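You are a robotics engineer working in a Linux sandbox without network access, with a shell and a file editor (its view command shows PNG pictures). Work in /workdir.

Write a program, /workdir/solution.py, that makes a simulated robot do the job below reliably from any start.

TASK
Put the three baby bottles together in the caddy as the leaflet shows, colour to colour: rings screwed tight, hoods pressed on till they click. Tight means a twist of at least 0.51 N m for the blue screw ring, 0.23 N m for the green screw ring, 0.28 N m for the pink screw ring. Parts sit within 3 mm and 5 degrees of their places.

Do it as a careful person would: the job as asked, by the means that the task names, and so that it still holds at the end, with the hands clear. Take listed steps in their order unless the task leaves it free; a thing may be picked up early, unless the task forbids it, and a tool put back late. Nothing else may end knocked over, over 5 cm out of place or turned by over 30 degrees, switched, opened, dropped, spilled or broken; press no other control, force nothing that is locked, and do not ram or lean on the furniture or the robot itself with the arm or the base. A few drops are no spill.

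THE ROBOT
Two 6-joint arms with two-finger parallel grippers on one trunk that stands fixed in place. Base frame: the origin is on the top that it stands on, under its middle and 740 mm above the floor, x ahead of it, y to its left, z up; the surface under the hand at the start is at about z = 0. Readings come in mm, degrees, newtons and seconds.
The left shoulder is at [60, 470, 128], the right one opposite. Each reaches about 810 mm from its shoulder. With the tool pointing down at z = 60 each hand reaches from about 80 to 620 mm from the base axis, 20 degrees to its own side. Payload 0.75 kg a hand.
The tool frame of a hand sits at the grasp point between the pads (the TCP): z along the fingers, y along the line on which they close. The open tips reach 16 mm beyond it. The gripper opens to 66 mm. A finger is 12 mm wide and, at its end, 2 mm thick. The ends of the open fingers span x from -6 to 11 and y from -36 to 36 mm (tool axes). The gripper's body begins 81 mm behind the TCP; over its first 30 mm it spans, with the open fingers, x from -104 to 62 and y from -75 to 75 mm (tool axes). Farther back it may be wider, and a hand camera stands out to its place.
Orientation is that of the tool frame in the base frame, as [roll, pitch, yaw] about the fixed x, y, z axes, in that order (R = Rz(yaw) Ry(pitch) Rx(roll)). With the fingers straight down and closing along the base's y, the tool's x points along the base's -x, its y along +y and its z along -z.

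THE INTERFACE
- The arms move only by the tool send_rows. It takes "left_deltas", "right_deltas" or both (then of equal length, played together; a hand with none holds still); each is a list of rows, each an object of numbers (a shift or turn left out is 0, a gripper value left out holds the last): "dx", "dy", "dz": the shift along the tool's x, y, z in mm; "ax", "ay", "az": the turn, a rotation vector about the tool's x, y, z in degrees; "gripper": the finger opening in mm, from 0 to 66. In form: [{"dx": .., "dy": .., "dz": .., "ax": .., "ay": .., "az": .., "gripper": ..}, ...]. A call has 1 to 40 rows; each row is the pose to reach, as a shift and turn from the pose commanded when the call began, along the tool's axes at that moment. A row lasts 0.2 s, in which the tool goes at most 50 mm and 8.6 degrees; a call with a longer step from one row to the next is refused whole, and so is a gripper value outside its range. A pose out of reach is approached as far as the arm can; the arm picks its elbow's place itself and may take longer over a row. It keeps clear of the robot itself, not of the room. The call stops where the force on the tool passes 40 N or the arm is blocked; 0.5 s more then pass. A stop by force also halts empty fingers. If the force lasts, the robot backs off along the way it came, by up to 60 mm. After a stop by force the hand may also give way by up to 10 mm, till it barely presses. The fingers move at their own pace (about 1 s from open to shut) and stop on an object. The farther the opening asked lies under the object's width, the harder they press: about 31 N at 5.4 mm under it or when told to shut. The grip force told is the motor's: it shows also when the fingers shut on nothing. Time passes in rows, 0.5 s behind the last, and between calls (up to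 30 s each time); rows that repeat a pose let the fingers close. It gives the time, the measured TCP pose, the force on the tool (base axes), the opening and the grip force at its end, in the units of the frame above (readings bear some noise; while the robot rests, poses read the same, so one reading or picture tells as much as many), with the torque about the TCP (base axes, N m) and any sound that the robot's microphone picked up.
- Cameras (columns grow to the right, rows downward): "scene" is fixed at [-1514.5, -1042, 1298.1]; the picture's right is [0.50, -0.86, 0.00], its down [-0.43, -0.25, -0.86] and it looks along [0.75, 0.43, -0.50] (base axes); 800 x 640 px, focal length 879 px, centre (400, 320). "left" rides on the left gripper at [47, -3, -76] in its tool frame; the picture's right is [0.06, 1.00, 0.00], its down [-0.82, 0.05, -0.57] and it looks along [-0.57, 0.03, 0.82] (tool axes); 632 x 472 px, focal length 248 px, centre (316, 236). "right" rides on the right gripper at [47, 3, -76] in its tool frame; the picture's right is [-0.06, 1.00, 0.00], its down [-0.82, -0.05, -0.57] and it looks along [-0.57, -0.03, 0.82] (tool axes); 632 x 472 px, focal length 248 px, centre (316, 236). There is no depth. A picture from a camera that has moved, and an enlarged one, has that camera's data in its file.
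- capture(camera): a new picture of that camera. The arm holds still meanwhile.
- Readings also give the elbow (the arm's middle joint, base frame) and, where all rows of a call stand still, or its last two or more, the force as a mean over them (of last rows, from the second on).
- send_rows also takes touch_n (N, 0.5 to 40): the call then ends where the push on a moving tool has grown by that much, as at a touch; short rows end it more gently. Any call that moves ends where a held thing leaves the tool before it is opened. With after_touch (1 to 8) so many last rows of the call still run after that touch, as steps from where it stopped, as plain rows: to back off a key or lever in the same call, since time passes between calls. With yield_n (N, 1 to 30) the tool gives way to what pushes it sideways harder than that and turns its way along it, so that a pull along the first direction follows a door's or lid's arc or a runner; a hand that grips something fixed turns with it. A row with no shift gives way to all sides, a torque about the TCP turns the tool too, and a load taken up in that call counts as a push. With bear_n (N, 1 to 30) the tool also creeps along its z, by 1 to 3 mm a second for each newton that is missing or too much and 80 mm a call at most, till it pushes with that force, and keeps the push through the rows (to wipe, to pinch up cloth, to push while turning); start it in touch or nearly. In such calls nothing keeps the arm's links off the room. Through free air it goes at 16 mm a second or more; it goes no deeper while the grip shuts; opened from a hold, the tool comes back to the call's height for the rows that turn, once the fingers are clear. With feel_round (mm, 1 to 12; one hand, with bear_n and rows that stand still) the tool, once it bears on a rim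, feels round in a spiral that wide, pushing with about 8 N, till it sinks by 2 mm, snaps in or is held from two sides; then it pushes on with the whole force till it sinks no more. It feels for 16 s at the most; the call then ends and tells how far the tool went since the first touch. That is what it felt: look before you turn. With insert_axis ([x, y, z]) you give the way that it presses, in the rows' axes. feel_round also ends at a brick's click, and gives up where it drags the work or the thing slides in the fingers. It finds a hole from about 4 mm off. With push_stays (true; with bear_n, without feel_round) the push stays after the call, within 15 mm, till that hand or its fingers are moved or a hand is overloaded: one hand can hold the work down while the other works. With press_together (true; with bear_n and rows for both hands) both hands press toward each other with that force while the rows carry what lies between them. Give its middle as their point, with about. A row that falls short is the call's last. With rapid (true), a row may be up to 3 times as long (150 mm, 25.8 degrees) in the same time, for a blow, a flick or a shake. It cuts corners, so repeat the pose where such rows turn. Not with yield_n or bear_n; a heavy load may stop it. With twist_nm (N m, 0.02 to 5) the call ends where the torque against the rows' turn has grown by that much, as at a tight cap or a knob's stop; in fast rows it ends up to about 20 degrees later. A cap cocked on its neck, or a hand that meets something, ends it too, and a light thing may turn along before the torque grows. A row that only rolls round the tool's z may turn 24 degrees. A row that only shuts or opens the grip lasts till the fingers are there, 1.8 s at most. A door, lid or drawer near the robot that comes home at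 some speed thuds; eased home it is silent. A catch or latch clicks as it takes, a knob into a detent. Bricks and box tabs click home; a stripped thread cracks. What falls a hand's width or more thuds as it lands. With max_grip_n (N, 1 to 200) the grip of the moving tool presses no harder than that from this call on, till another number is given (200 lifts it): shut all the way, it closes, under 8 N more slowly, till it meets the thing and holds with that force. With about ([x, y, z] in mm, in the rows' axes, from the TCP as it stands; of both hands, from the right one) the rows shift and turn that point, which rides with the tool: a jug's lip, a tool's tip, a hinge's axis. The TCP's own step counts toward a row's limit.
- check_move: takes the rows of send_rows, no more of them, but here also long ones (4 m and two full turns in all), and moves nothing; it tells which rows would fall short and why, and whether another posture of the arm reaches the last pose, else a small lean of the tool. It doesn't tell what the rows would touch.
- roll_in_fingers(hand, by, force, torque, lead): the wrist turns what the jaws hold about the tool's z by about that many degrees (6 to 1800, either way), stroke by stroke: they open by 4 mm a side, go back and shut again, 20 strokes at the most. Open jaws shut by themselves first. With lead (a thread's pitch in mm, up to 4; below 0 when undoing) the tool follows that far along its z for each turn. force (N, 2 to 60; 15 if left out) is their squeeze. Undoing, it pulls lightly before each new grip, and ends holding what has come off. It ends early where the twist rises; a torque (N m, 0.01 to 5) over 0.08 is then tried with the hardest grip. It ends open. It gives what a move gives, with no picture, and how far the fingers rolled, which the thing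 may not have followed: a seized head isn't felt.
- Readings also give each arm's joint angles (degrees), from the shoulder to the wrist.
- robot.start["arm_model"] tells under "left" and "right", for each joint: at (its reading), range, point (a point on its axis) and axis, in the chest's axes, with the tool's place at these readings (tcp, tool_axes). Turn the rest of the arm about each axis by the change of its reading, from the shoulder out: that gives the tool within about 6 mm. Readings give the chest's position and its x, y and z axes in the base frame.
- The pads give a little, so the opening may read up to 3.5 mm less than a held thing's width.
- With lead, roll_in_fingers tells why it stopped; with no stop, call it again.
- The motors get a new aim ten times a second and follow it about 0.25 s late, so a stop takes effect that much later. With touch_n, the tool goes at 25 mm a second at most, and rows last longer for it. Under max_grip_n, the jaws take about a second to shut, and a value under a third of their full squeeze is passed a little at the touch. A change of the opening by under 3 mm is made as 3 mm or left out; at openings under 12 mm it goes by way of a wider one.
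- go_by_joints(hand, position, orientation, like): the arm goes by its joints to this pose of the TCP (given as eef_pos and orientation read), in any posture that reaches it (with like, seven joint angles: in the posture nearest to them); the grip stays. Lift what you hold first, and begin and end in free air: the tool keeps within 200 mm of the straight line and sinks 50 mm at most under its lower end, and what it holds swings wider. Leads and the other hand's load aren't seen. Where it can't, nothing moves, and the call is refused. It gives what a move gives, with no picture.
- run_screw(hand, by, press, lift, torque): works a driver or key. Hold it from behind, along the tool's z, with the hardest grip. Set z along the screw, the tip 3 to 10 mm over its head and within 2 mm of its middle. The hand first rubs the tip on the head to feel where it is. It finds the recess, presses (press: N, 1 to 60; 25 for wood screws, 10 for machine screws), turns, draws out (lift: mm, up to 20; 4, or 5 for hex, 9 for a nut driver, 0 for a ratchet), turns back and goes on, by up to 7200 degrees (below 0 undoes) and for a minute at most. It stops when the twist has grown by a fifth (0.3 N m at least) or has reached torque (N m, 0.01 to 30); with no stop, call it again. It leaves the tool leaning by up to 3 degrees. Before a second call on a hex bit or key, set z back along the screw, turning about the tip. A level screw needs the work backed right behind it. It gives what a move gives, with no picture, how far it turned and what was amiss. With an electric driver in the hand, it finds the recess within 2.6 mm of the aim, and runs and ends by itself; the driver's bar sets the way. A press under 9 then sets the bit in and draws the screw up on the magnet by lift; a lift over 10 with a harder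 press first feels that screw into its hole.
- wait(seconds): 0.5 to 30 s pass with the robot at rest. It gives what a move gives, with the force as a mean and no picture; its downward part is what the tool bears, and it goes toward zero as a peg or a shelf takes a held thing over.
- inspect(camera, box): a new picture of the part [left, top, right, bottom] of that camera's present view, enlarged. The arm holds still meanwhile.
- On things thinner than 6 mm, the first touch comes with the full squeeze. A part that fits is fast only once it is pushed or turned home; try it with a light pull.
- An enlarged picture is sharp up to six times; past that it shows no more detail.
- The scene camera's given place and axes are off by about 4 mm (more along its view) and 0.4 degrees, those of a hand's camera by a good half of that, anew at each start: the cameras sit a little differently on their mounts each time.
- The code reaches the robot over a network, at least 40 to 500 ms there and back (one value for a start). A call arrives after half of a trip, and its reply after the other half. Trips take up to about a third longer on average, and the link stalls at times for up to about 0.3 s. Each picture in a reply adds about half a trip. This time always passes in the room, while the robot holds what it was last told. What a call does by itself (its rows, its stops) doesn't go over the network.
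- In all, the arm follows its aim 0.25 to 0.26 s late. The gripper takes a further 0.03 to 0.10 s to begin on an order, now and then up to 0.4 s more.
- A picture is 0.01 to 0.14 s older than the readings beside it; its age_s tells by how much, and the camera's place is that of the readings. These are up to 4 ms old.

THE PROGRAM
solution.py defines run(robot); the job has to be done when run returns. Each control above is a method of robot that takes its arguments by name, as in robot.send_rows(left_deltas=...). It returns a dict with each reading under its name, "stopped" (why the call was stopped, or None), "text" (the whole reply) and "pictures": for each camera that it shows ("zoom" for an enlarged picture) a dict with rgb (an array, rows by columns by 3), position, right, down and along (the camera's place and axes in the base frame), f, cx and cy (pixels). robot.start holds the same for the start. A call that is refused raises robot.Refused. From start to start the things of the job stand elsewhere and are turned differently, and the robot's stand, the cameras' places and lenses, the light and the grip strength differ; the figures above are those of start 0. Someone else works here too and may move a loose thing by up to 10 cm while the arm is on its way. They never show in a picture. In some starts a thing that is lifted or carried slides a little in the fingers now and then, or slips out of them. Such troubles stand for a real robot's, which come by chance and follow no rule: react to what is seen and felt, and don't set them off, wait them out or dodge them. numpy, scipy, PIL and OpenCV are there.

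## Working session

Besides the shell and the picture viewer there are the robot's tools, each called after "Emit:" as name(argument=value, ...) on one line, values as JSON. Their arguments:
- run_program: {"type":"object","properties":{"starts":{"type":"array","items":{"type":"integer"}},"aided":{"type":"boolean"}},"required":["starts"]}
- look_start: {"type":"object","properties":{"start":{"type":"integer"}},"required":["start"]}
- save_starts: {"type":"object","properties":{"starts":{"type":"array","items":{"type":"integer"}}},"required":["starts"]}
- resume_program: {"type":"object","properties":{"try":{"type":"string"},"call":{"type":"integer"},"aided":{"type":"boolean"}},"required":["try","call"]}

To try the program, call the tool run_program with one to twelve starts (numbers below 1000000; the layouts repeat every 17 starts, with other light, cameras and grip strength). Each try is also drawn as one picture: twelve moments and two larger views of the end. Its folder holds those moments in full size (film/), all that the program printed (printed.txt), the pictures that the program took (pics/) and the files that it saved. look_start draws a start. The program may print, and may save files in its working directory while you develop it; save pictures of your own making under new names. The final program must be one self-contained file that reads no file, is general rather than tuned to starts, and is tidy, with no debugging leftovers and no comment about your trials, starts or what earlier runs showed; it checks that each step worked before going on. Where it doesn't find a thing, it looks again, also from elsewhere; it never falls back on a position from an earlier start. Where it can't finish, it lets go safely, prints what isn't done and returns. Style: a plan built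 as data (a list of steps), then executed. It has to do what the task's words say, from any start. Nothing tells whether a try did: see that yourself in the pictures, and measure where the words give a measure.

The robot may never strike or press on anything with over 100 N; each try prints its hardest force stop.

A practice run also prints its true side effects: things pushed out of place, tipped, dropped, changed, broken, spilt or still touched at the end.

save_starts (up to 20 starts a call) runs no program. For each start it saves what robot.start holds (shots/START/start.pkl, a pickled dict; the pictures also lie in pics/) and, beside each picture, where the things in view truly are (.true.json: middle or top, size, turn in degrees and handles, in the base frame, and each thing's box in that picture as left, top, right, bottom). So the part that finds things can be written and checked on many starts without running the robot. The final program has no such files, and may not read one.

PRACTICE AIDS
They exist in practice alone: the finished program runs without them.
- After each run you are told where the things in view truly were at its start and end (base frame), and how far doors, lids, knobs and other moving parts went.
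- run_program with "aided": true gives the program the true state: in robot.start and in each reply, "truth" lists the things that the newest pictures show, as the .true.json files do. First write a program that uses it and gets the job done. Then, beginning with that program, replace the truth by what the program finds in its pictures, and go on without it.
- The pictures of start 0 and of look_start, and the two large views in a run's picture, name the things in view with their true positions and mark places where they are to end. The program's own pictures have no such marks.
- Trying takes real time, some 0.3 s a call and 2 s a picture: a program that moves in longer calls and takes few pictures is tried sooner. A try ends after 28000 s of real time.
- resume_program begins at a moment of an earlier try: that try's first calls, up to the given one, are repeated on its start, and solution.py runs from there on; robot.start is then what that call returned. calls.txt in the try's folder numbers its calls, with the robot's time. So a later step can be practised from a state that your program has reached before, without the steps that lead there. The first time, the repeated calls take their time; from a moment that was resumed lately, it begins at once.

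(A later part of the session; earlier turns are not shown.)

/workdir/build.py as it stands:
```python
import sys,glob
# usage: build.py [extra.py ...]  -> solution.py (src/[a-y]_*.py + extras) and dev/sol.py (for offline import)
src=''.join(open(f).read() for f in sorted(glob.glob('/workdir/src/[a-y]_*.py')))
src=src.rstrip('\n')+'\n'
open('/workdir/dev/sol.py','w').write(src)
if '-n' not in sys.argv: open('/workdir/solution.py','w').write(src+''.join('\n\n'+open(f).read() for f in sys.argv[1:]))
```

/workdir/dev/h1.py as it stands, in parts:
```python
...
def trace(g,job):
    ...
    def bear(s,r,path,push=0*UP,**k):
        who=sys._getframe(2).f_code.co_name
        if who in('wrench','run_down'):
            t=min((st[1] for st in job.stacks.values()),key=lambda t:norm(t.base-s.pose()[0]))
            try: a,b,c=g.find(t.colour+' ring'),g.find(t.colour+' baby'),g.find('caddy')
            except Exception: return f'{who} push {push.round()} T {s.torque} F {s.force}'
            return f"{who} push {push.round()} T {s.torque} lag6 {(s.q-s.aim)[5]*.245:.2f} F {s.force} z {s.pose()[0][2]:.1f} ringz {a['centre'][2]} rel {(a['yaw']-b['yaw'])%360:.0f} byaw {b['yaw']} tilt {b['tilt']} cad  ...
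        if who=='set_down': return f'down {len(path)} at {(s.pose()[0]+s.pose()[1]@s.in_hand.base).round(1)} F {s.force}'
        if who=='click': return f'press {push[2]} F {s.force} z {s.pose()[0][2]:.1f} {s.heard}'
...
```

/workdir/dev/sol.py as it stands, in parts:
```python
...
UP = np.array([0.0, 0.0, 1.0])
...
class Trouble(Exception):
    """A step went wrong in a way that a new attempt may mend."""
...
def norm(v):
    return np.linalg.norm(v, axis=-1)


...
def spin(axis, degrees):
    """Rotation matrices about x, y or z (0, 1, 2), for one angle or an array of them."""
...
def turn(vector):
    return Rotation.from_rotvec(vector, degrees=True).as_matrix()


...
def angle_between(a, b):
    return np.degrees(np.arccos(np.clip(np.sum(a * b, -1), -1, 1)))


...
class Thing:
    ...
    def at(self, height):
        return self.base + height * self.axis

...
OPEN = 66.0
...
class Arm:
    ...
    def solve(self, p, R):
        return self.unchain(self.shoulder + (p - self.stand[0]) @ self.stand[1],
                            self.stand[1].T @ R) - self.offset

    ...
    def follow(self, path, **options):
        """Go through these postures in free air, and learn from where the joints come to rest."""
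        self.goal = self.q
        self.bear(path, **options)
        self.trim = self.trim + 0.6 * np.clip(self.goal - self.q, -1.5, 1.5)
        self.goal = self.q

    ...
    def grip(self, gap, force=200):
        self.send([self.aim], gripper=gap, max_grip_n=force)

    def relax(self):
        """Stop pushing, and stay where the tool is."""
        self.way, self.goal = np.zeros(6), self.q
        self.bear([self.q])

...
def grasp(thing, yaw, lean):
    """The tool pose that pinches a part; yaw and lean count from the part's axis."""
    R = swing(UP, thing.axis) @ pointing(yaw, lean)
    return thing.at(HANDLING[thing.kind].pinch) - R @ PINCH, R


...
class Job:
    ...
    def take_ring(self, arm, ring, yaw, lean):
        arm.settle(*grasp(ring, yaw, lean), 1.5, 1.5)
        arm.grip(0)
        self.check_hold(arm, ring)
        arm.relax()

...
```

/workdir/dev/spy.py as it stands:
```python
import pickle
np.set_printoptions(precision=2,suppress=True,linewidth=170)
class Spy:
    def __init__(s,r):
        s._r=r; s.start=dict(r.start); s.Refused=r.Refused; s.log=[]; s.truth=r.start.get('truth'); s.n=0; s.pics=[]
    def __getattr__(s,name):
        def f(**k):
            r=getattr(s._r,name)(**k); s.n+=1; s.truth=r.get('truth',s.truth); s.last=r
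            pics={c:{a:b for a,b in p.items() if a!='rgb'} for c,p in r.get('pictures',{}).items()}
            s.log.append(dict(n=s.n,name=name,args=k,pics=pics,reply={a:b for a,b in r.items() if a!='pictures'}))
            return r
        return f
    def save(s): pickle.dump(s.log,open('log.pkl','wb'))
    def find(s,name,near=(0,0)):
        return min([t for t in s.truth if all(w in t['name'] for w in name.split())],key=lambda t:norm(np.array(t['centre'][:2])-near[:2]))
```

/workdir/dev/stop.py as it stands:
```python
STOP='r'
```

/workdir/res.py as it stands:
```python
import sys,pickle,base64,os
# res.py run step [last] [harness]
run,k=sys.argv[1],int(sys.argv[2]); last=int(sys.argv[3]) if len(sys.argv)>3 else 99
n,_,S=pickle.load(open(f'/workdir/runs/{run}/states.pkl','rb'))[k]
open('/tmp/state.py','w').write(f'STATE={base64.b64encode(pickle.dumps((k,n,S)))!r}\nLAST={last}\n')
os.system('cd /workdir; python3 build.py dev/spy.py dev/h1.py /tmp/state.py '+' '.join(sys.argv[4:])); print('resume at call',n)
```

```bash
cd /workdir; cut -c1-220 runs/038_start14/printed.txt | grep -v "fit \| down " | head -70; ls runs/038_start14
```

```text
== 7 tighten ring blue n=245 real 0
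  [245] strokes left lean 0 110.0..-220.0 wedge 90.0
  [258] run_down push [ -0.  -0. -14.] T [-0.62 -0.32  0.06] lag6 0.17 F [  5.9 -11.3   5.2] z 127.8 ringz 115.0 rel 125 byaw 31.0 tilt 0 cad [332.0, -25.0] -94.0 
  [269] run_down push [ -0.  -0. -14.] T [0.   0.22 0.14] lag6 0.12 F [ 11.6 -16.1   9.8] z 125.8 ringz 113.0 rel 266 byaw -30.0 tilt 0 cad [332.0, -25.0] -94.0 
  [278] wrench push [ -0.  -0. -15.] T [-0.48 -0.36  0.01] lag6 -0.04 F [-5.9 11.   2.8] z 125.3 ringz 113.0 rel 265 byaw -30.0 tilt 0 cad [332.0, -25.0] -94.0 
  [279] wrench push [ -1. -12. -30.] T [-0.17  0.09 -0.06] lag6 -0.04 F [-10.5  26.2  21.1] z 127.6 ringz 115.0 rel 265 byaw -30.0 tilt 10 cad [332.0, -25.0] -94.0 
  [280] wrench push [ -1. -12. -30.] T [-0.04  0.19  0.17] lag6 0.17 F [-13.3  27.7  22.6] z 127.3 ringz 115.0 rel 261 byaw -30.0 tilt 11 cad [332.0, -25.0] -94.0 
  [281] wrench push [ -1. -12. -30.] T [0.08 0.35 0.41] lag6 0.37 F [-12.5  24.5  22.8] z 127.3 ringz 115.0 rel 259 byaw -31.0 tilt 11 cad [332.0, -25.0] -94.0 
  [282] wrench push [ -1. -12. -30.] T [0.12 0.35 0.52] lag6 0.46 F [-9.4 17.  27.6] z 127.1 ringz 115.0 rel 258 byaw -32.0 tilt 11 cad [332.0, -25.0] -94.0 
  [283] wrench push [ -1. -12. -30.] T [0.63 0.8  0.62] lag6 0.49 F [-0.6  2.2 36.2] z 127.0 ringz 115.0 rel 257 byaw -33.0 tilt 11 cad [332.0, -25.0] -94.0 
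  [284] wrench push [ -1. -14. -30.] T [0.49 0.74 0.63] lag6 0.50 F [-7.  13.8 30.3] z 127.2 ringz 115.0 rel 256 byaw -34.0 tilt 11 cad [332.0, -25.0] -94.0 
  [285] HEARD None STOP stopped in row 4 (left hand): the force on the tool passed its limit at 40 N (the readings are from after the stop); the commanded pose is now the measured one
TROUBLE 285 the left hand was stopped: stopped in row 4 (left hand): the force on the tool passed its limit at 40 N (the readings are from after the stop); the commanded pose is now the measured one
TROUBLE the left hand was stopped: stopped in row 4 (left hand): the force on the tool passed its limit at 40 N (the readings are from after the stop); the commanded pose is now the measured one
Traceback (most recent call last):
  File "solution.py", line 1593, in run
    try: getattr(job,action)(kind,colour); break
         ~~~~~~~~~~~~~~~~~~~^^^^^^^^^^^^^
  File "solution.py", line 1500, in tighten
    tight = self.wrench(arm, stack, yaw, lean, way)
  File "solution.py", line 1477, in wrench
    arm.bear(self.twisted(arm, start, foot, tilt, [twist] * 3), push)
    ~~~~~~~~^^^^^^^^^^^^^^^^^^^^^^^^^^^^^^^^^^^^^^^^^^^^^^^^^^^^^^^^^
  File "solution.py", line 1542, in w
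    r=f(s,*a,**k); x=show(s,r,*a,**k)
  File "solution.py", line 370, in bear
    self.send(aims + aims[-1:], **options)
    ~~~~~~~~~^^^^^^^^^^^^^^^^^^^^^^^^^^^^^
  File "solution.py", line 358, in send
    raise Trouble(f"the {self.name} hand was stopped: {stop}")
<run_path>.Trouble: the left hand was stopped: stopped in row 4 (left hand): the force on the tool passed its limit at 40 N (the readings are from after the stop); the commanded pose is now the measured one
calls 285 real 130
calls.txt
film
film.png
fits.pkl
log.pkl
pics
printed.txt
solution.py
states.pkl
```

```bash
cd /workdir; cat > dev/x3.py <<'E'
def wrench(self, arm, stack, yaw, lean, way):
    ring, foot = stack[-1], stack[1].base; g=self.robot; now=yaw
    across=np.degrees(np.arctan2(way[1],way[0]))+90
    for yaw,tl,P,F in [(across+8,11,24,8),(across+8,15,24,8),(across+8,19,24,8),(across+8,15,24,0),(across+8,19,15,4),(across+98,15,24,8),(across+53,15,24,8)]:
        print('--- yaw',yaw,'tilt',tl,'P',P,'F',F)
        arm.follow(arm.solve(*grasp(ring, np.linspace(now, yaw, int(abs(yaw - now) / 7) + 2), lean))); now=yaw
        self.take_ring(arm, ring, yaw, lean)
        start=arm.pose(); ax=np.cross(UP,way); push=F*way-P*UP
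        arm.bear([arm.q]*2,-15*UP)
        tilt=turn(tl*ax)
        def pose(tw,tl=tl):
            R=turn(min(tl,11)*ax); p=ring.at(14); at=foot+R@(p-foot)+2.5*UP*(tl>0); T=turn(tl*ax)@spin(2,-tw)
            return arm.solve(at+T@(start[0]-p),T@start[1])
        out=[]
        def rec():
            a,b,c=g.find('blue ring'),g.find('blue baby'),g.find('caddy')
            out.append(f"{arm.torque@-arm.pose()[1][:,2]:.2f}/{(a['yaw']-b['yaw'])%360:.0f}/{b['yaw']:.0f}/{norm(arm.force):.0f}"); return b,c
        for tw in range(0,22,3):
            arm.bear([pose(tw)]*2,push); b,c=rec()
            if tw==0: b0=b['yaw']; print('  tilt',b['tilt'],'gap',arm.gap,'hand tilt',angle_between(-arm.pose()[1][:,2],UP).round(1))
            if abs(b['yaw']-b0)>3 or arm.torque@-arm.pose()[1][:,2]>1.0: break
        print('  ',' '.join(out),c['centre'],c['tilt'],'gap',arm.gap); out=[]
        arm.bear([pose(tw-7),pose(tw-14),pose(tw-16)],push); rec()
        arm.bear([pose(tw-16,5),pose(tw-16,0)],-12*UP); arm.relax(); arm.grip(OPEN-4); b,c=rec(); print('  ',out,b['tilt'],b['centre'])
    raise Trouble('r done')
Job.wrench=wrench
E
sed -i "s/if who in('wrench','run_down'):/if who in WHO:/" dev/h1.py; echo "WHO=('wrench','run_down')" >> dev/h1.py; echo "WHO=()" >> dev/x3.py; python3 res.py 036_start14 7 99 dev/stop.py dev/x3.py
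```

```text
resume at call 245
```

Emit:
resume_program(try="runs/036_start14", call=245, aided=true)

```text
start 14: the program ran to its end; ended at 456 s after 66 calls; force stops 0; side effects: bb ring blue is still touched; picture: runs/039_start14/film.png
truly, at the start (base frame, mm): bottle caddy middle [332.0, -25.0, 17.0], turned -94.0 degrees; blue baby bottle middle [330.0, -273.0, 53.0], turned 10.0 degrees; bottle teat middle [256.0, 233.0, 20.0], turned -163.0 degrees; green baby bottle middle [176.0, -80.0, 53.0], turned -137.0 degrees; bottle teat middle [197.0, 5.0, 20.0], turned 69.0 degrees; pink baby bottle middle [435.0, -298.0, 53.0], turned -64.0 degrees; bottle teat middle [230.0, 109.0, 20.0], turned -54.0 degrees; blue screw ring middle [397.0, 216.0, 8.0], turned 137.0 degrees; blue bottle hood middle [229.0, -277.0, 26.0], turned -165.0 degrees; green screw ring middle [432.0, 102.0, 8.0], turned 38.0 degrees; green bottle hood middle [364.0, -540.0, 26.0], turned -125.0 degrees; pink screw ring middle [418.0, 372.0, 8.0], turned -166.0 degrees; pink bottle hood middle [346.0, -369.0, 26.0], turned 48.0 degrees; baby bottle leaflet middle [602.0, 36.0, 133.0], turned -94.0 degrees
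truly, at the end (base frame, mm): bottle caddy middle [333.0, -27.0, 17.0], turned -95.0 degrees; blue baby bottle middle [339.0, 56.0, 63.0], turned -40.0 degrees; bottle teat middle [327.0, -110.0, 133.0], turned -142.0 degrees; green baby bottle middle [334.0, -27.0, 63.0], turned -156.0 degrees; bottle teat middle [332.0, -27.0, 133.0], turned 51.0 degrees; pink baby bottle middle [326.0, -111.0, 63.0], turned -34.0 degrees; bottle teat middle [339.0, 56.0, 132.0], turned -120.0 degrees; blue screw ring middle [340.0, 56.0, 113.0], turned -136.0 degrees; blue bottle hood middle [229.0, -277.0, 26.0], turned -165.0 degrees; green screw ring middle [432.0, 102.0, 8.0], turned 38.0 degrees; green bottle hood middle [364.0, -540.0, 26.0], turned -125.0 degrees; pink screw ring middle [418.0, 372.0, 8.0], turned -166.0 degrees; pink bottle hood middle [346.0, -369.0, 26.0], turned 48.0 degrees; baby bottle leaflet middle [602.0, 36.0, 133.0], turned -94.0 degrees
== 7 tighten ring blue n=245 real 0
  [245] strokes left lean 0 110.0..-220.0 wedge 90.0
  [249] fit ring locate sup 0.65 seen 1.00 d [-1.4 -1.3 -0.2] -> [341.3  54.7 118.8] tilt 0.1 | [339.0, 59.0, 119.0] yaw 126.0 tilt 0
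--- yaw 3.512096312907019 tilt 11 P 24 F 8
  tilt 11 gap 42.6 hand tilt 11.6
   -0.03/264/-30/38 0.07/261/-30/37 0.20/260/-31/40 0.31/258/-32/32 0.42/257/-33/35 0.54/255/-34/36 [332.0, -26.0, 17.0] 0 gap 42.6
   ['-0.25/262/-34/26', '-0.00/264/-34/3'] 0 [339.0, 58.0, 63.0]
--- yaw 3.512096312907019 tilt 15 P 24 F 8
  tilt 13 gap 41.9 hand tilt 15.0
   -0.19/262/-34/39 0.11/260/-34/31 0.29/259/-35/32 0.45/256/-35/27 0.62/254/-35/29 0.83/253/-36/34 0.88/252/-37/34 0.95/251/-39/26 [333.0, -27.0, 17.0] 0 gap 41.9
   ['-0.14/263/-39/28', '0.01/264/-40/3'] 0 [339.0, 57.0, 63.0]
--- yaw 3.512096312907019 tilt 19 P 24 F 8
TROUBLE 311 the left hand cannot reach there
TROUBLE the left hand cannot reach there
Traceback (most recent call last):
  File "solution.py", line 1593, in run
    try: getattr(job,action)(kind,colour); break
         ~~~~~~~~~~~~~~~~~~~^^^^^^^^^^^^^
  File "solution.py", line 1500, in tighten
    tight = self.wrench(arm, stack, yaw, lean, way)
  File "solution.py", line 1632, in wrench
    arm.bear([pose(tw)]*2,push); b,c=rec()
    ~~~~~~~~^^^^^^^^^^^^^^^^^^^
  File "solution.py", line 1542, in w
    r=f(s,*a,**k); x=show(s,r,*a,**k)
  File "solution.py", line 369, in bear
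    raise Trouble(f"the {self.name} hand cannot reach there")
<run_path>.Trouble: the left hand cannot reach there
calls 311 real 253
```

```bash
cd /workdir; wc -l src/*; cat src/a_geometry.py src/b_arm.py
```

```text
  190 src/a_geometry.py
  240 src/b_arm.py
  124 src/c_room.py
  257 src/d_vision.py
  168 src/e_survey.py
  524 src/f_job.py
    8 src/g_plan.py
 1511 total
"""Put three baby bottles together in their caddy.

Both hands first look over the table; those pictures locate the parts and calibrate the arms.
Then the steps of PLAN run in the leaflet's order, each guided and checked by close pictures.
Lengths are in mm, angles in degrees.
"""
from collections import namedtuple
from contextlib import suppress

import cv2
import numpy as np
from scipy.optimize import least_squares
from scipy.spatial.transform import Rotation

COLOURS = ("blue", "green", "pink")
TIGHT_NM = {"blue": 0.51, "green": 0.23, "pink": 0.28}
UP = np.array([0.0, 0.0, 1.0])

# Every part is round: its section as (radius, height) corners, running anticlockwise.
SECTIONS = {
    "bottle": [(0, 0), (22.3, 0), (24.7, 2.8), (24.7, 82), (17, 93), (17.5, 96), (17.5, 102),
               (17, 105.7), (0, 105.7)],
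    "teat": [(0, 0), (13, 0), (13, 2.5), (17, 2.5), (17, 4.8), (12.4, 4.8), (12.4, 17.5),
             (10.8, 20), (5.1, 27.6), (5.1, 35.6), (2.8, 38), (0, 39)],
    "ring": [(24.3, 0), (24.3, 3.8), (22.2, 4.3), (22.2, 15), (21.2, 16), (13, 16), (13, 14),
             (18.5, 14), (18.5, 0), (24.3, 0)],
    "hood": [(0, 0), (25.6, 0), (25.6, 20), (17.6, 48.6), (16.1, 50.2), (0, 50.2)],
    "cup": [(26, 0), (30, 0), (30, 24), (28, 24), (26, 22), (26, 0)],
}
# The tilts of its axis at which each part can rest on the table.
RESTS = {"bottle": (0, 90), "teat": (0, 111), "ring": (0, 100, 180), "hood": (0, 90, 106, 180), "cup": (0,)}
PLATE_TOP = 10.0
CUP_PITCH = 84.0


class Trouble(Exception):
    """A step went wrong in a way that a new attempt may mend."""


# ---------------------------------------------------------------- geometry

def norm(v):
    return np.linalg.norm(v, axis=-1)


def unit(v):
    return v / np.maximum(norm(v), 1e-9)[..., None]


def spin(axis, degrees):
    """Rotation matrices about x, y or z (0, 1, 2), for one angle or an array of them."""
    angle = np.radians(degrees)
    i, j = (axis + 1) % 3, (axis + 2) % 3
    R = np.zeros(np.shape(angle) + (3, 3))
    R[..., axis, axis] = 1
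    R[..., i, i] = R[..., j, j] = np.cos(angle)
    R[..., j, i] = np.sin(angle)
    R[..., i, j] = -np.sin(angle)
    return R


def turn(vector):
    return Rotation.from_rotvec(vector, degrees=True).as_matrix()


def turn_of(R):
    return Rotation.from_matrix(R).as_rotvec(degrees=True)


def angle_between(a, b):
    return np.degrees(np.arccos(np.clip(np.sum(a * b, -1), -1, 1)))


def swing(a, b):
    """The shortest rotation that takes direction a to direction b."""
    axis = np.cross(a, b)
    return turn(unit(axis if norm(axis) > 1e-9 else np.roll(a, 1)) * angle_between(a, b))


def heading(yaw):
    return spin(2, yaw)[..., 0]


def pointing(yaw, lean):
    """Tool orientation: fingers down, then leant to point along yaw, the camera behind them."""
    return spin(2, yaw) @ spin(1, 180.0 - np.asarray(lean))


def raster(section):
    """A section as a table of true and false, at four cells to the mm and with a blank border."""
    corners = np.round(np.array(section) * 4).astype(np.int32) + [0, 1]
    return cv2.fillPoly(np.zeros(corners.max(0)[::-1] + 2, np.uint8), [corners.astype(np.int32)], 1) > 0


SOLIDS = {kind: raster(section) for kind, section in SECTIONS.items()}


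class Thing:
    """A round part, placed by the middle of its underside and its axis."""

    def __init__(self, kind, colour, base, axis=UP, dent=0 * UP):
        self.kind, self.colour = kind, colour
        self.base, self.axis = np.array(base, float), np.array(axis, float)
        self.dent = dent        # along which way, and by what share, the fingers flatten it
        self.section = np.array(SECTIONS[kind], float)
        self.radius, self.height = self.section.max(0)
        self.lost = False

    def __str__(self):
        return self.kind if self.kind == "teat" else f"{self.colour} {self.kind}"

    def at(self, height):
        return self.base + height * self.axis

    @property
    def middle(self):
        return self.at(self.height / 2)

    @property
    def tilt(self):
        return angle_between(self.axis, UP)

    def put(self, like):
        self.base, self.axis, self.lost = like.base, like.axis, False

    def moved(self, shift, R=np.eye(3), about=0 * UP):
        base = about + R @ (self.base - about) + shift
        return Thing(self.kind, self.colour, base, R @ self.axis, R @ self.dent)

    def hides(self, eye, rays, within=np.inf):
        """Which of the sight lines meet it, before the distance within."""
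        size = np.hypot(self.radius, self.height / 2)
        nearest = rays @ (self.middle - eye)
        near = (norm(eye + nearest[:, None] * rays - self.middle) < size) & (nearest > 0)
        t = nearest[near, None] + np.arange(-size, size, 1.0)
        start = eye - self.base
        z = start @ self.axis + t * (rays[near] @ self.axis)[:, None]
        r = np.sqrt(abs(start @ start + 2 * t * (rays[near] @ start)[:, None] + t * t - z * z))
        solid = SOLIDS[self.kind]
        cell = lambda x, count: np.clip(x, 0, count - 1).astype(int)
        met = solid[cell(4 * z + 1.5, solid.shape[0]), cell(4 * r + 0.5, solid.shape[1])]
        near[near] = (met & (t < np.broadcast_to(within, near.shape)[near, None])).any(1)
        return near

    def outline(self, eye, step=2.0):
        """Points of its outline as seen from eye, and the outward direction at each."""
        frame = swing(UP, self.axis)
        e = (eye - self.base) @ frame
        far, side = norm(e[:2]) + 1e-6, np.degrees(np.arctan2(e[1], e[0]))
        corners, edges = self.section[:-1], np.diff(self.section, axis=0)
        normals = unit(edges[:, ::-1] * [1, -1])
        level = np.sum(normals * (corners - [0, e[2]]), 1)    # a face shows where the eye is beyond
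        around = lambda rz, a: rz[..., :1] * heading(a) + rz[..., 1:] * UP
        points, outward = [], []
        for i, (corner, edge, normal) in enumerate(zip(corners, edges, normals)):
            if abs(normal[0] * far) > abs(level[i]):
                count = max(1, round(norm(edge) / step))
                along = corner + (np.arange(count)[:, None] + 0.5) / count * edge
                grazing = np.degrees(np.arccos(level[i] / (normal[0] * far)))
                for angle in (side - grazing, side + grazing):
                    points.append(around(along, angle))
                    outward.append(around(np.tile(normal, (count, 1)), angle))
            if corner[0] > 0 and edges[i - 1] @ normal > 0:
                a = np.linspace(0, 360, int(2 * np.pi * corner[0] / step), endpoint=False)
                shows = [normals[j, 0] * far * np.cos(np.radians(a - side)) > level[j] for j in (i - 1, i)]
                a = a[shows[0] != shows[1]]
                points.append(around(corner, a))
                across = unit(np.cross(heading(a + 90), points[-1] - e))
                outward.append(across * np.sign(np.sum(across * around(normal + normals[i - 1], a), 1))[:, None])
        points, outward = self.base + np.vstack(points) @ frame.T, np.vstack(outward) @ frame.T
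        free = ~self.hides(eye, unit(points + 0.5 * outward - eye))
        points -= np.outer((points - self.base) @ unit(self.dent), self.dent)
        return points[free], outward[free]

    def posts(self):
        """Upright cylinders (x, y, radius, top) that enclose it."""
        if self.tilt > 20:
            return [(*self.at(h)[:2], self.radius + 4, self.at(h)[2] + self.radius)
                    for h in np.linspace(0.15, 0.85, 3) * self.height]
        steps = {"bottle": [(25, 88), (18, 106)], "teat": [(17, 5), (12.5, 22), (6, 39)],
                 "cup": [(48, 0), (30.5, 24)]}.get(self.kind, [(self.radius, self.height)])
        return [(*self.at(h)[:2], r, self.at(h)[2]) for r, h in steps]



def resting(kind, colour, spot, tilt=0, yaw=0):
    """A part at rest with its middle over a spot of the table, its axis tilted toward yaw."""
    thing = Thing(kind, colour, 0 * UP, spin(2, yaw) @ spin(1, tilt) @ UP)
    lowest = (thing.section @ [-norm(thing.axis[:2]), thing.axis[2]]).min()
    return thing.moved(np.r_[(spot - thing.middle)[:2], PLATE_TOP * (kind == "cup") - lowest])

# ---------------------------------------------------------------- the arms

UPPER_ARM = np.array([59.6, 0.0, 300.0])
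FOREARM, HAND = 300.0, 199.8
JOINT_LOW = np.array([-90, -100, 6, -150, 20, -168.0])
JOINT_HIGH = np.array([75.3, 66, 172, 150, 122, 168.0])
JOINT_FRICTION = np.array([0.17, 0.45, 0.2, 0.13, 0.27, 0.22])   # degrees of lag
JOINT_BIAS = np.array([0, 0.3, -0.08, 0, 0, 0])
JOINT_STIFFNESS = np.array([3.7, 4.5, 6.0, 3.0, 1.5, 0.245])    # N m per degree
OPEN = 66.0

# Balls (x, y, z, radius) in the tool frame; a finger's y counts from its pad.
FINGER_BALLS = np.array([(2.5, 1, 11, 5), (-2, 4, 0, 5), (7, 4, 0, 5), (-6, 7, -15, 7),
                         (11, 7, -15, 7), (-9, 10, -30, 10), (14, 10, -30, 10), (-12, 12, -47, 13),
                         (17, 12, -47, 13), (-12, 13, -66, 14), (17, 13, -66, 14)], float)
BODY_BALLS = np.array([(x, y, -91, 16) for x in (-8, 8) for y in (-61, -37, 37, 61)]
                      + [(x, y, -93, 17) for x in (-18, 18) for y in (-14, 14)]
                      + [(x, 0, z, 23) for x in (-55, -90) for z in (-114, -126)]
                      + [(51, 0, -86, 15), (0, 0, -125, 38), (0, 0, -160, 38)], float)


def hand_balls(gap):
    finger = FINGER_BALLS + [0, gap / 2, 0, 0]
    return np.vstack([finger, finger * [1, -1, 1, 1], BODY_BALLS])


class Arm:
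    """One arm. Joint angles are always as the motors read them; poses are the true ones."""

    def __init__(self, robot, name):
        self.robot, self.name = robot, name
        self.side = -1 if name == "left" else 1
        self.shoulder = np.array([60.0, -470.0 * self.side, 128.0])
        self.offset = np.zeros(6)                   # true joint angles less their readings
        self.stand = self.shoulder, np.eye(3)       # the shoulder's true place and turn
        self.wood, self.vividness = None, 1.0       # how its camera shows colours
        self.load = self.in_hand = None             # what it holds, and that in the tool frame
        self.read(robot.start)
        self.aim = self.goal = self.q
        self.way = np.zeros(6)                      # which way each joint moved last
        self.trim = np.zeros(6)                     # how much more they lag than foreseen
        self.in_step = False
        picture = robot.start["pictures"][name]
        p, R = self.chain(self.q)[:2]
        axes = np.array([picture[key] for key in ("right", "down", "along")]).T
        self.drawn_mount = R.T @ (picture["position"] - p), turn(turn_of(R.T @ axes))
        self.mount = self.drawn_mount
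        self.focal, self.centre = picture["f"], np.array([picture["cx"], picture["cy"]])
        self.pixels = np.shape(picture["rgb"])[:2]

    # -- kinematics, for one posture or an array of them

    def chain(self, q):
        """Tool position and orientation, then a point on each joint's axis and that axis."""
        R1 = spin(2, self.side * q[..., 0])
        R3 = R1 @ spin(1, q[..., 1] + q[..., 2])
        R4 = R3 @ spin(2, self.side * q[..., 3])
        R = R4 @ spin(1, q[..., 4]) @ spin(2, self.side * q[..., 5])
        elbow = self.shoulder + R1 @ spin(1, q[..., 1]) @ UPPER_ARM
        wrist = elbow + FOREARM * R3[..., 2]
        shoulder = np.broadcast_to(self.shoulder, elbow.shape)
        points = np.stack([shoulder, shoulder, elbow, wrist, wrist, wrist], -2)
        axes = np.stack([self.side * R1[..., 2], R1[..., 1], R1[..., 1], self.side * R3[..., 2],
                         R4[..., 1], self.side * R[..., 2]], -2)
        return wrist + HAND * R[..., 2], R, points, axes

    def unchain(self, p, R, flip=1):
        """The joint angles of a tool pose; NaN where it is out of reach."""
        w = p - HAND * R[..., 2] - self.shoulder
        reach, upper = norm(w), norm(UPPER_ARM)
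        with np.errstate(invalid="ignore"):
            up = np.arctan2(norm(w[..., :2]), w[..., 2]) - np.arccos(
                (upper ** 2 + reach ** 2 - FOREARM ** 2) / (2 * upper * reach))
            fore = up + np.pi - np.arccos(
                (upper ** 2 + FOREARM ** 2 - reach ** 2) / (2 * upper * FOREARM))
        azimuth = np.arctan2(w[..., 1], w[..., 0])
        second = up - np.arctan2(UPPER_ARM[0], UPPER_ARM[2])
        M = np.swapaxes(spin(2, np.degrees(azimuth)) @ spin(1, np.degrees(fore)), -1, -2) @ R
        return np.degrees(np.stack([
            self.side * azimuth, second, fore - second,
            self.side * np.arctan2(flip * M[..., 1, 2], flip * M[..., 0, 2]),
            flip * np.arccos(np.clip(M[..., 2, 2], -1, 1)),
            self.side * np.arctan2(flip * M[..., 2, 1], -flip * M[..., 2, 0])], -1))

    def torques(self, q, force, at=None):
        """Joint torques (N m) of a force on the tool's point, or on the point at."""
        p, _, points, axes = self.chain(q)
        arms = (p if at is None else at)[..., None, :] - points
        return np.sum(np.cross(arms, force) * axes, -1) / 1000

    def weight(self, q):
        """Joint torques (N m) of the arm's own weight."""
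        p, _, points, _ = self.chain(q)
        ends = points[..., 1, :], points[..., 2, :], points[..., 3, :], p
        return sum(self.torques(q, -9.81 * kg * UP, (a + b) / 2) * (np.arange(6) < joints)
                   for a, b, kg, joints in zip(ends, ends[1:], (1.2, 1.2, 0.9), (2, 3, 6)))

    def pose(self, q=None):
        p, R = self.chain((self.q if q is None else q) + self.offset)[:2]
        return self.stand[0] + (p - self.shoulder) @ self.stand[1].T, self.stand[1] @ R

    def solve(self, p, R):
        return self.unchain(self.shoulder + (p - self.stand[0]) @ self.stand[1],
                            self.stand[1].T @ R) - self.offset

    def camera(self, p, R):
        return p + R @ self.mount[0], R @ self.mount[1]

    def balls(self, q, gap):
        """Centres and radii of balls that enclose the hand and the two links."""
        (p, R), points = self.pose(q), self.chain(q + self.offset)[2]
        hand = hand_balls(gap)
        centres = [p[..., None, :] + hand[:, :3] @ np.swapaxes(R, -1, -2)]
        for a, b in ((3, 2), (2, 1)):
            start, end = points[..., a:a + 1, :], points[..., b:b + 1, :]
            centres.append(start + (end - start) * np.linspace(0, 1, 6, endpoint=False)[:, None])
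        return np.concatenate(centres, -2), np.r_[hand[:, 3], [42] * 12]

    # -- moving

    def read(self, reply):
        reading = lambda key: np.array(reply[f"{self.name}_{key}"], float)
        R = Rotation.from_euler("xyz", reading("orientation"), degrees=True).as_matrix()
        self.q = self.unchain(reading("eef_pos"), R)
        self.force, self.torque = reading("contact_force"), reading("torque")
        self.gap = float(reading("finger_gap"))
        self.heard = str(reply.get("heard") or "")

    def lead(self, q, way):
        """How far the aim must lie beyond q for joints that move the given way (-1 to 1)."""
        weight = self.weight(q)
        return way * (JOINT_FRICTION + 0.07 * abs(weight)) - 0.11 * weight - JOINT_BIAS + self.trim

    def rows(self, aims, start):
        p0, R0 = self.chain(start)[:2]
        p, R = self.chain(np.array(aims))[:2]
        steps = np.c_[(p - p0) @ R0, turn_of(R0.T @ R)]
        for last, step in zip(steps[:, 3:], steps[1:, 3:]):
            if norm(step - last) > 180:     # count on beyond half a turn
                step -= 360 * unit(step)
        return [dict(zip(("dx", "dy", "dz", "ax", "ay", "az"), map(float, s))) for s in steps]

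    def subdivide(self, path, mm, degrees):
        """The postures after path[0], with more put between so that the tool's steps are short."""
        out = []
        for a, b in zip(path, path[1:]):
            p, R = self.chain(np.linspace(a, b, 9))[:2]
            shift = 8 * norm(np.diff(p, axis=0)).max()
            twist = 8 * norm(turn_of(np.swapaxes(R[:-1], 1, 2) @ R[1:])).max()
            count = int(max(shift / mm, twist / degrees)) + 1
            out += list(np.linspace(a, b, count + 1)[1:])
        return out

    def send(self, aims, gripper=None, **options):
        aims = self.subdivide([self.aim, *aims], 46, 8.2)
        for first in range(0, len(aims), 20):
            part = aims[first:first + 20]
            rows = self.rows(part, self.aim)
            if gripper is not None:
                rows = [dict(row, gripper=float(gripper)) for row in rows]
            reply = self.robot.send_rows(**{f"{self.name}_deltas": rows}, **options)
            self.read(reply)
            self.aim = part[-1]
            stop = reply["stopped"] or ("out of reach" in reply["text"] and "out of reach")
            if stop:
                self.aim, self.in_step = self.q, False
                raise Trouble(f"the {self.name} hand was stopped: {stop}")

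    def bear(self, path, push=0 * UP, **options):
        """Go on from the last goal, wherever the tool is held back, and exert a push (N)."""
        aims = []
        for q in path:
            moving = np.clip(abs(q - self.goal) / 0.04, 0, 1)
            self.way = (1 - moving) * self.way + moving * np.sign(q - self.goal)
            self.goal = q
            aims.append(q + self.lead(q, self.way) + self.torques(q, push) / JOINT_STIFFNESS)
        if np.isnan(aims).any():
            raise Trouble(f"the {self.name} hand cannot reach there")
        self.send(aims + aims[-1:], **options)

    def follow(self, path, **options):
        """Go through these postures in free air, and learn from where the joints come to rest."""
        self.goal = self.q
        self.bear(path, **options)
        self.trim = self.trim + 0.6 * np.clip(self.goal - self.q, -1.5, 1.5)
        self.goal = self.q

    def straight(self, p, R, step, start=None):
        """Postures along the straight line to a pose."""
        p0, R0 = start or self.pose()
        twist = turn_of(R0.T @ R)
        count = int(max(norm(p - p0) / step, norm(twist) / 6)) + 1
        t = np.arange(1, count + 1)[:, None] / count
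        return self.solve(p0 + t * (p - p0), R0 @ turn(t * twist))

    def line(self, p, R, step=15):
        self.follow(self.straight(p, R, step))

    def settle(self, p, R, across=0.8, along=2.0):
        """Go to a pose and correct until the readings agree with it."""
        for _ in range(8):
            self.line(p, R)
            miss = self.pose()[0] - p
            if norm(miss[:2]) < across and abs(miss[2]) < along:
                break

    def grip(self, gap, force=200):
        self.send([self.aim], gripper=gap, max_grip_n=force)

    def relax(self):
        """Stop pushing, and stay where the tool is."""
        self.way, self.goal = np.zeros(6), self.q
        self.bear([self.q])

    def fall_in_step(self):
        """In free air: make the robot's commanded pose known again, as after a stop."""
        if self.in_step:
            return
        self.trim = self.way = np.zeros(6)
        aim = self.q + self.lead(self.q, 0)
        p, R = self.chain(aim)[:2]
        try:
            self.read(self.robot.go_by_joints(
                hand=self.name, position=p.tolist(), like=np.insert(aim, 2, 0).tolist(),
                orientation=Rotation.from_matrix(R).as_euler("xyz", degrees=True).tolist()))
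        except self.robot.Refused:
            return
        self.aim, self.in_step = aim, True

    def allowed(self, path):
        """Ask the robot whether it would follow these postures."""
        path = self.subdivide([self.aim, *path], 60, 20)
        keep = np.unique(np.linspace(0, len(path) - 1, 40).round().astype(int))
        rows = self.rows([path[i] for i in keep], self.aim)
        try:
            return "fall short" not in self.robot.check_move(**{f"{self.name}_deltas": rows})["text"]
        except self.robot.Refused:
            return True
```

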